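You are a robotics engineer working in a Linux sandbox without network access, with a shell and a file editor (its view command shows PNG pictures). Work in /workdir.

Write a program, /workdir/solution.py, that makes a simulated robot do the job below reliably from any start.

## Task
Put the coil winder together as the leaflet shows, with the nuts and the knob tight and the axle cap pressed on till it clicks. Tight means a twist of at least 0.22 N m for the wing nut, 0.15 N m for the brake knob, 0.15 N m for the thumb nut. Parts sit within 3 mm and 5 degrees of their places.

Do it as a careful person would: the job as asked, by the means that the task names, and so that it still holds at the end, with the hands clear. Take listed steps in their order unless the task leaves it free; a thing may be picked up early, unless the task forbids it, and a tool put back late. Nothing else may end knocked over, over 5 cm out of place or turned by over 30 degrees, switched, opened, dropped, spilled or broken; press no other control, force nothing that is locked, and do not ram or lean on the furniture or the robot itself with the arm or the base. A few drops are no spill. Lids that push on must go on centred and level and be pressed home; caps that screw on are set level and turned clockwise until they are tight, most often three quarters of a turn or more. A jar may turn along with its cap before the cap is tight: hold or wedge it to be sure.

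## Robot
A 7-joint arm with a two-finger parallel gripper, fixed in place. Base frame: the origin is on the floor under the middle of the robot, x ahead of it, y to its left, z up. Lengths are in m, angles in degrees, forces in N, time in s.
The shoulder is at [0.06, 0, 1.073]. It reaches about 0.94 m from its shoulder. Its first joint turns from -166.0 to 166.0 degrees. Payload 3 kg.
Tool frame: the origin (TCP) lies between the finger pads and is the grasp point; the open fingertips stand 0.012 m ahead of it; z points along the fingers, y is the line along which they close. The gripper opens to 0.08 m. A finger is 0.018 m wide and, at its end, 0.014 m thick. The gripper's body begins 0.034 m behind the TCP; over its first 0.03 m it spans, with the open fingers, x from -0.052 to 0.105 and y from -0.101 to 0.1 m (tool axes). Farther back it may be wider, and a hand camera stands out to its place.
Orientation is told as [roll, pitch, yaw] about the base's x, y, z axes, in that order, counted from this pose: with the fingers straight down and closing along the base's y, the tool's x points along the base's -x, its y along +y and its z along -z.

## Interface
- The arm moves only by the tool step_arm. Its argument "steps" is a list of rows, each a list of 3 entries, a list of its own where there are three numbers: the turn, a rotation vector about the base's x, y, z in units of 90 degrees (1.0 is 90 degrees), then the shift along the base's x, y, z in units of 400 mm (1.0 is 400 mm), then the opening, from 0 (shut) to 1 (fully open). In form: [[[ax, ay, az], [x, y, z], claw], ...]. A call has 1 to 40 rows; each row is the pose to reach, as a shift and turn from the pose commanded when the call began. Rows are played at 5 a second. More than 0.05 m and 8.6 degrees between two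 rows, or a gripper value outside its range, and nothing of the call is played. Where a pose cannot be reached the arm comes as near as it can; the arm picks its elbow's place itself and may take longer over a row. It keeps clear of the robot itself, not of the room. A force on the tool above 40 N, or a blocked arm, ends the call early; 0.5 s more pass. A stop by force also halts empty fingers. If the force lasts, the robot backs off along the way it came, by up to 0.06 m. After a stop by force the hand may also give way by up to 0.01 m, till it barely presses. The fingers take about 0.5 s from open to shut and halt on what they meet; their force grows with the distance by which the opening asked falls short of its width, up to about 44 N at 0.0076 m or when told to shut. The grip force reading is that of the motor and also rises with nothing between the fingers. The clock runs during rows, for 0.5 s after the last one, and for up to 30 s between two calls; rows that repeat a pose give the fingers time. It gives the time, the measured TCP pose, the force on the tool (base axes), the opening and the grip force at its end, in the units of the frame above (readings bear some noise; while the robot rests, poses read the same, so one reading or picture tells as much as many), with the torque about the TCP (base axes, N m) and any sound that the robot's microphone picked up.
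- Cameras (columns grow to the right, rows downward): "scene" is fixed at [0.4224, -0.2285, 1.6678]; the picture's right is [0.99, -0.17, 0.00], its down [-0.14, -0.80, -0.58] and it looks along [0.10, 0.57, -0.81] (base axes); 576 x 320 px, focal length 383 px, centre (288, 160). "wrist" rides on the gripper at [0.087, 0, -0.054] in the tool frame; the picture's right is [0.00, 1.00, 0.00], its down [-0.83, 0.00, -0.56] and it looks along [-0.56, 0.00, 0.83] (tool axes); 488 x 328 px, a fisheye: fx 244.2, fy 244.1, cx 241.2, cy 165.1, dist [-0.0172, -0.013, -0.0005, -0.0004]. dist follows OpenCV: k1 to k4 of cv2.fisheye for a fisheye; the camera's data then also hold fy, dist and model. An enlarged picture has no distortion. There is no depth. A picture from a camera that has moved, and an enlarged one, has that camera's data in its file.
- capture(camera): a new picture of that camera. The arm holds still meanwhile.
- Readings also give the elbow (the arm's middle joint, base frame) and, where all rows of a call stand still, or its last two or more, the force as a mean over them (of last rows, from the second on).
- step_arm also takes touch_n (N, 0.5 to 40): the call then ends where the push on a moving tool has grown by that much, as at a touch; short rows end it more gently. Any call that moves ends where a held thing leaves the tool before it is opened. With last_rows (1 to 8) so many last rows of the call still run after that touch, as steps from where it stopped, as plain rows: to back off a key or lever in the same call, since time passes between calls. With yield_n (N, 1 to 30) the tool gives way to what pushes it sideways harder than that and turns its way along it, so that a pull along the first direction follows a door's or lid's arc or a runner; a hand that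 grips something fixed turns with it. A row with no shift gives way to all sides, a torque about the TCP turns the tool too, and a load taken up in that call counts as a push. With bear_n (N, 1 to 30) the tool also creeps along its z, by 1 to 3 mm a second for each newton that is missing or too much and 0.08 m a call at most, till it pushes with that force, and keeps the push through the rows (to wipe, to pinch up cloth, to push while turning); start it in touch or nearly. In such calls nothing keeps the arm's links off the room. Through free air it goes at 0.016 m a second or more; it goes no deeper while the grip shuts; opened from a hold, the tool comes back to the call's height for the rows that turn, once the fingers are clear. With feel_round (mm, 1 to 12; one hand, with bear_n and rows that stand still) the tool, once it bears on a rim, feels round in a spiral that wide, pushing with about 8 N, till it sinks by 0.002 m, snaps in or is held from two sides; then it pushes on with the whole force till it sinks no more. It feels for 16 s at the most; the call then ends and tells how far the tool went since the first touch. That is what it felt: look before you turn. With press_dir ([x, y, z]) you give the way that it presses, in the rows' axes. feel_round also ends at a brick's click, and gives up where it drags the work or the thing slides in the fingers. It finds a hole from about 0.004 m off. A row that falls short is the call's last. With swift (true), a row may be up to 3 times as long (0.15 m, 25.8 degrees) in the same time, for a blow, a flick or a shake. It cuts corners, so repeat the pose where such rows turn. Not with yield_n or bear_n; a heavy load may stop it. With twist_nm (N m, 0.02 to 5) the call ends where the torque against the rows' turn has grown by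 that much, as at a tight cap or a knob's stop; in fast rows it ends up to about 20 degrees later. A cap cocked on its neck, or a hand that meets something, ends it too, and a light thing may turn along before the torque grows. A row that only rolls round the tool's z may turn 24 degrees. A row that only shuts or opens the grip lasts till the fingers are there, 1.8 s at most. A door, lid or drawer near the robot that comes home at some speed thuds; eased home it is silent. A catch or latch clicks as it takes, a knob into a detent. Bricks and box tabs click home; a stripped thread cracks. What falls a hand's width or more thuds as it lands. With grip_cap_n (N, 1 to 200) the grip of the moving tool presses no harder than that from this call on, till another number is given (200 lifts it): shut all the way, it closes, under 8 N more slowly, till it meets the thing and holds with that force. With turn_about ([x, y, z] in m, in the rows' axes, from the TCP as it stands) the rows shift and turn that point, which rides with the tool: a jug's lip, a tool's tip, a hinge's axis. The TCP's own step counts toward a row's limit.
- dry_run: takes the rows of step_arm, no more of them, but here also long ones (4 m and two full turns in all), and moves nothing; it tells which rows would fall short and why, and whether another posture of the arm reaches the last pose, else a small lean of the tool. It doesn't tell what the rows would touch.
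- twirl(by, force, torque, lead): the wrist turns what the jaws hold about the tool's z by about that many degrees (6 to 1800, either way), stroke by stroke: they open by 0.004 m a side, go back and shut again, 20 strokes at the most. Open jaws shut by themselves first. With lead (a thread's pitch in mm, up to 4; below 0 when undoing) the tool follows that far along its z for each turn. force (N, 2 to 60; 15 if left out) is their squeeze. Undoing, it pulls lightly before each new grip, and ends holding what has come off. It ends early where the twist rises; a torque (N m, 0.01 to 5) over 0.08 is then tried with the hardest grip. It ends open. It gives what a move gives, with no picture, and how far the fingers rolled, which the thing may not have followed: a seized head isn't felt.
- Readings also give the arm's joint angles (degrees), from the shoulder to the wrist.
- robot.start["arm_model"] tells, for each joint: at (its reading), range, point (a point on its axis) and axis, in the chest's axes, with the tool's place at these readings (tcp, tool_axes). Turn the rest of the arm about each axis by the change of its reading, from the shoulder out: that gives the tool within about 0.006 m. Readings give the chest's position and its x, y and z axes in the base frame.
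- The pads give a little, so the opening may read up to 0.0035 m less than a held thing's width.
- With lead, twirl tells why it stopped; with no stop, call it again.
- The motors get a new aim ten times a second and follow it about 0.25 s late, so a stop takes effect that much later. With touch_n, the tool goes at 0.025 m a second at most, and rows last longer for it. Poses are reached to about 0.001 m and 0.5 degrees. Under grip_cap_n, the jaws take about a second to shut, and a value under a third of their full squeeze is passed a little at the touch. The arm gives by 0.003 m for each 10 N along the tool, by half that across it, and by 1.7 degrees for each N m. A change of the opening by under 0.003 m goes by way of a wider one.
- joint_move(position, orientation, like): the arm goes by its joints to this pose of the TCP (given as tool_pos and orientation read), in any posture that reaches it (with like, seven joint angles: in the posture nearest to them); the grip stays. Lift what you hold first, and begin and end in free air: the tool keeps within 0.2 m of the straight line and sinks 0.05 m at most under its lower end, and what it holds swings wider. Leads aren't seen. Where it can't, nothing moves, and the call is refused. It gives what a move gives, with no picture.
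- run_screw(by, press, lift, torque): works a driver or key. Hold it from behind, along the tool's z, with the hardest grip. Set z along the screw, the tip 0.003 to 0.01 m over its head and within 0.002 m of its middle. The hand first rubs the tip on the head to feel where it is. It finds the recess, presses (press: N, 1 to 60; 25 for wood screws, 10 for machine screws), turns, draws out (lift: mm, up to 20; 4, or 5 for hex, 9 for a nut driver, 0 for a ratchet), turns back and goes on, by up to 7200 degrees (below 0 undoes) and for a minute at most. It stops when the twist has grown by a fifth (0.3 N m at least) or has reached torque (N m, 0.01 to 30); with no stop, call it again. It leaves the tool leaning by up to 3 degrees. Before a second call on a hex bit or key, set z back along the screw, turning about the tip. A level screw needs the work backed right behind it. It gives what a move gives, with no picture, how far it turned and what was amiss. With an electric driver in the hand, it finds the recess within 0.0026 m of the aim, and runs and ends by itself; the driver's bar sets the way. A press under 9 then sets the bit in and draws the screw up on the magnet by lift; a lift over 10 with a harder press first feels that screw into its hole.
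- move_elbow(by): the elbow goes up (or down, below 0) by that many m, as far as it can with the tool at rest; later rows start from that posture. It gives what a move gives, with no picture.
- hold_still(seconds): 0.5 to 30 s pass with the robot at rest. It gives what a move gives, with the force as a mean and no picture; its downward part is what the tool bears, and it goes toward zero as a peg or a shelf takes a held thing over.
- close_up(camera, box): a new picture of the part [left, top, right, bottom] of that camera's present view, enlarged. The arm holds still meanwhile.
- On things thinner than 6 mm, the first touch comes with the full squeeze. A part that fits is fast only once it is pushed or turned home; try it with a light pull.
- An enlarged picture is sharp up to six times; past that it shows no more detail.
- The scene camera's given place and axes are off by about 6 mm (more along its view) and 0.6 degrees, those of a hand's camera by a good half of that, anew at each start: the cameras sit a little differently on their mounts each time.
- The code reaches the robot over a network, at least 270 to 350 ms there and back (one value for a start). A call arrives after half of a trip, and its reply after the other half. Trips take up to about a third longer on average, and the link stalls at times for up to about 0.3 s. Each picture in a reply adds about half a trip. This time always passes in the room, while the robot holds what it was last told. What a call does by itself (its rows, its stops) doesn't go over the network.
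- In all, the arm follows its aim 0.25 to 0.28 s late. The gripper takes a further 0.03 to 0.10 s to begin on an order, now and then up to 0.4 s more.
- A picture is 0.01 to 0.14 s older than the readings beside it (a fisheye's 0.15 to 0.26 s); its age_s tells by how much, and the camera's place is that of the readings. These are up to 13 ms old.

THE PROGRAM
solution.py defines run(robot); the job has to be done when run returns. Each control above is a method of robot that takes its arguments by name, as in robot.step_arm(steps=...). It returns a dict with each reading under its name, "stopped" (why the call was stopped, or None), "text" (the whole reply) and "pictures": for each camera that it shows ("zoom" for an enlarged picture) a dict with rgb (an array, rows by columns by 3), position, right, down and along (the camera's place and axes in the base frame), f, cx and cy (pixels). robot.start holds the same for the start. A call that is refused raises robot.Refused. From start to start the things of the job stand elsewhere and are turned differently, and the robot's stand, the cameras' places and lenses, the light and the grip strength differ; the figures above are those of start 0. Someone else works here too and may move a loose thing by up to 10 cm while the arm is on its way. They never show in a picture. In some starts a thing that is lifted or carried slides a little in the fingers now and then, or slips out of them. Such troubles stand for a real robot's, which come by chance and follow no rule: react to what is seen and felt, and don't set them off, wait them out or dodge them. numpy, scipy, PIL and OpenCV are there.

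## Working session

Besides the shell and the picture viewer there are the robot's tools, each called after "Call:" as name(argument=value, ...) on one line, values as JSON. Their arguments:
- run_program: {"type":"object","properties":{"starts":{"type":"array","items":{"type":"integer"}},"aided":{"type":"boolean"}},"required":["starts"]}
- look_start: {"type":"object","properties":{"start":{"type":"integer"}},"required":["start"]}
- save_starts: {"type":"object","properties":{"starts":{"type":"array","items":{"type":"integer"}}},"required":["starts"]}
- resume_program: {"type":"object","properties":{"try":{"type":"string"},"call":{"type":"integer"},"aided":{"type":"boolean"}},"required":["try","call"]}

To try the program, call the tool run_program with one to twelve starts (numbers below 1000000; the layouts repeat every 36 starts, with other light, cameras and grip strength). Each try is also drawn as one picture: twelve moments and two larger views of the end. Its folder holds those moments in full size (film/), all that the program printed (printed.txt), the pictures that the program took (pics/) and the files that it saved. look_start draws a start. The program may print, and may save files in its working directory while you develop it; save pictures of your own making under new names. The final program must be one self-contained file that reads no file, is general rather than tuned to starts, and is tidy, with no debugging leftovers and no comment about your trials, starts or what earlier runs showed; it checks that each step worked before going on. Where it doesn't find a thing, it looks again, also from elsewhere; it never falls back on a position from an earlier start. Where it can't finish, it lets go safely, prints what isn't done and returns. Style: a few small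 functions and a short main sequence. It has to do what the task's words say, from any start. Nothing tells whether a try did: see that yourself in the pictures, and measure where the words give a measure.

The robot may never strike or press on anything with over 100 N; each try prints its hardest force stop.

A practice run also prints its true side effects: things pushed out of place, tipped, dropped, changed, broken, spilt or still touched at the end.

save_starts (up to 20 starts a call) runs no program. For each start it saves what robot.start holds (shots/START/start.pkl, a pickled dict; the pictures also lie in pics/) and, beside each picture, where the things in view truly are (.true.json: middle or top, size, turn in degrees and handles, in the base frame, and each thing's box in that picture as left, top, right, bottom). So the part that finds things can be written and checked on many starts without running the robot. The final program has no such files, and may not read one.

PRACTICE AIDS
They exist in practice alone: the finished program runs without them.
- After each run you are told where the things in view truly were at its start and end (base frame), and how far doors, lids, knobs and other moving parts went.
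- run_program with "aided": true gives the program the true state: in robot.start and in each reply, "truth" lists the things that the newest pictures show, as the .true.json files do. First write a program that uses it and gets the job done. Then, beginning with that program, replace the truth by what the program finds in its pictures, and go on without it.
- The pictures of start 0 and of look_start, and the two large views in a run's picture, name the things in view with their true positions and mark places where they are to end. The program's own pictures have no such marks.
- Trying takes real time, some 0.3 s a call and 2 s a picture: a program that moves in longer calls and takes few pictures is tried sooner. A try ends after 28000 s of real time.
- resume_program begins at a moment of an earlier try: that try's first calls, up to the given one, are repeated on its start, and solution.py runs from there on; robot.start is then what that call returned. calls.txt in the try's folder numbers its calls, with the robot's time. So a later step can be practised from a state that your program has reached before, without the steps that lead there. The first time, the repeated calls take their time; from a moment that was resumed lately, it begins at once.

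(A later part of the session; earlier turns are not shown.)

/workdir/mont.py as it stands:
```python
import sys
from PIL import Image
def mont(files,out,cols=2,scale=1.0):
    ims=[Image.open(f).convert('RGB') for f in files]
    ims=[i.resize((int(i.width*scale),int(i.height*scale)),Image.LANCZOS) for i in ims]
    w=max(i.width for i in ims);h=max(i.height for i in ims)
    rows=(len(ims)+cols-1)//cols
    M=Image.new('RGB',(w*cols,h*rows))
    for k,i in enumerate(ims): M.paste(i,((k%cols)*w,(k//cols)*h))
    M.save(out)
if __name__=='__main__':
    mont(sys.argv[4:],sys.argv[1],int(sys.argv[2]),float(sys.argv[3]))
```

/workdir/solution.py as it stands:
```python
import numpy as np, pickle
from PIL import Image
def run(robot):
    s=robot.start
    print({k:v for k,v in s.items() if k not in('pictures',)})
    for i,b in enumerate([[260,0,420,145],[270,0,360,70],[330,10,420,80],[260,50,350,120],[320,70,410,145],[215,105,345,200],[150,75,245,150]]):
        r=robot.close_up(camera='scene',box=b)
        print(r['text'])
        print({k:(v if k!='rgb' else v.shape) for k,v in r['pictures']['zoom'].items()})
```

```bash
cd /workdir; cat > xlib.py <<'E'
import numpy as np, pickle, time, cv2
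from scipy.spatial.transform import Rotation as Rot
R0=np.diag([-1.,1.,-1.])
def rotz(d): return Rot.from_euler('z',d,degrees=True).as_matrix()
def ori2R(o): return Rot.from_euler('xyz',o,degrees=True).as_matrix()@R0
def R2ori(R): return Rot.from_matrix(R@R0).as_euler('xyz',degrees=True)
def toolR(yaw,pitch=0,roll=0): return ori2R([roll,pitch,yaw])
class Arm:
    def __init__(s,robot):
        s.r=robot; s.last=robot.start; s.sync(); s.g=min(1,s.last['opening']/0.08); s.log=[]
    def sync(s):
        s.p=np.array(s.last['tool_pos']); s.R=ori2R(s.last['orientation'])
    def rows(s,way,step=0.04,ang=8):
        rows=[];p0,R0_,g0=s.p,s.R,s.g
        for p,R,g in way:
            p=np.array(p,float)
            rv=Rot.from_matrix(R@R0_.T).as_rotvec()
            n=int(max(1,np.ceil(np.linalg.norm(p-p0)/step),np.ceil(np.degrees(np.linalg.norm(rv))/ang)))
            for i in range(1,n+1):
                Ri=Rot.from_rotvec(rv*i/n).as_matrix()@R0_
                rows.append((p0+(p-p0)*i/n,Ri,g))
            p0,R0_=p,R
        return rows
    def play(s,rows,**kw):
        for k in range(0,len(rows),40):
            ch=rows[k:k+40]
            st=[[list(Rot.from_matrix(R@s.R.T).as_rotvec()/(np.pi/2)),list((p-s.p)/0.4),float(g)] for p,R,g in ch]
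            t=time.time()
            s.last=s.r.step_arm(steps=st,**kw)
            s.p,s.R,s.g=ch[-1]
            L=s.last
            print('  t=%.1f (%.1fs) n=%d'%(L['time'],time.time()-t,len(ch)),kw,'err',np.round((np.array(L['tool_pos'])-s.p)*1000,1),np.round(np.degrees(Rot.from_matrix(ori2R(L['orientation'])@s.R.T).as_rotvec()),2),'pos',L['tool_pos'],'F',L['contact_force'],'T',L['ft_torque'],'op',L['opening'],L['grip_force'],'q',L['joint angles'],L['stopped'],{k:L[k] for k in L if k not in ('stopped','text','time','tool_pos','orientation','contact_force','ft_torque','opening','grip_force','joint angles','elbow','chest position','chest axes','truth','pictures')},list(L.get('pictures',{})))
            if L['stopped']:
                s.sync(); break
        return s.last
    def go(s,p=None,R=None,g=None,step=0.04,hold=0,**kw):
        p=s.p if p is None else p; R=s.R if R is None else R; g=s.g if g is None else g
        rows=s.rows([(p,R,g)],step)
        return s.play(rows+[rows[-1]]*hold,**kw)
    def shot(s,tag,box=None,cam='wrist'):
        r=s.r.capture(camera=cam) if box is None else s.r.close_up(camera=cam,box=[int(round(b)) for b in box])
        pic=r['pictures'][cam if box is None else 'zoom']
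        s.log.append(dict(tag=tag,cam=cam,box=box,pic=pic,tool_pos=s.last['tool_pos'],orientation=s.last['orientation'],q=s.last['joint angles'],cmd=(s.p,s.R),truth=r.get('truth'),opening=s.last['opening']))
        return pic
    def zoom_at(s,tag,P,k):
        Rt=ori2R(s.last['orientation']); c=np.array(s.last['tool_pos'])+Rt@[0.087,0,-0.054]
        d=np.array([[0,1,0],[-.8258,0,-.564],[-.564,0,.8258]])@Rt.T@(np.array(P)-c)
        th=np.arctan2(np.hypot(d[0],d[1]),d[2]); thd=th*(1-.0172*th**2-.013*th**4)
        u,v=np.array([241.2,165.1])+244.2*thd*d[:2]/max(1e-9,np.hypot(d[0],d[1]))
        w,h=244/k,164/k
        u=np.clip(u,w,488-w);v=np.clip(v,h,328-h)
        return s.shot(tag,[u-w,v-h,u+w,v+h])
    def save(s,n='log.pkl'): pickle.dump(s.log,open(n,'wb'))
    def view(s,P,yaw,dist,pitch=0,off=0,**kw):
        """camera looks at P from dist; off: degrees under the optical axis towards vertical"""
        R=toolR(yaw,pitch); a=np.radians(34.33-off)
        c=np.array(P)-dist*(R@[-np.sin(a),0,np.cos(a)])
        return s.go(c-R@[0.087,0,-0.054],R,**kw)
E
python3 - <<'E'
import json,numpy as np
c=json.load(open('runs/002_start0/pics/006_zoom.json'))
def bp(c,u,v,z):
    d=np.array(c['along'])+np.array(c['right'])*(u-c['cx'])/c['f']+np.array(c['down'])*(v-c['cy'])/c['f']
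    p=np.array(c['position']); return p+d*(z-p[2])/d[2]
P=[bp(c,(u-864)/1.5,(v-960)/1.5,.754) for u,v in [(1120,995),(1003,1108),(1490,1385),(1597,1243)]]
print(P,np.mean(P,0),np.linalg.norm(P[0]-P[1]),np.linalg.norm(P[2]-P[1]),np.degrees(np.arctan2(*(P[2]-P[1])[1::-1])))
c=json.load(open('runs/002_start0/pics/001_zoom.json'))
print(bp(c,183/1.5,290/1.5,.74),bp(c,530/1.5,490/1.5,.74),bp(c,634/1.5,373/1.5,.74))
for z in (.9,.95,1,1.05):print(bp(c,686/1.5,178/1.5,z))
E
```

```text
[array([0.42866109, 0.62622376, 0.754     ]), array([0.34865996, 0.54557105, 0.754     ]), array([0.59905381, 0.30307354, 0.754     ]), array([0.68065417, 0.38638138, 0.754     ])] [0.51425726 0.46531243 0.754     ] 0.11360035768870723 0.34857154339538254 -44.08217422354937
[0.5071091  0.74051083 0.74      ] [0.78665094 0.42752251 0.74      ] [0.92990802 0.55018803 0.74      ]
[0.97232412 0.64116479 0.9       ]
[0.93651244 0.58453124 0.95      ]
[0.90070077 0.52789769 1.        ]
[0.86488909 0.47126414 1.05      ]
```

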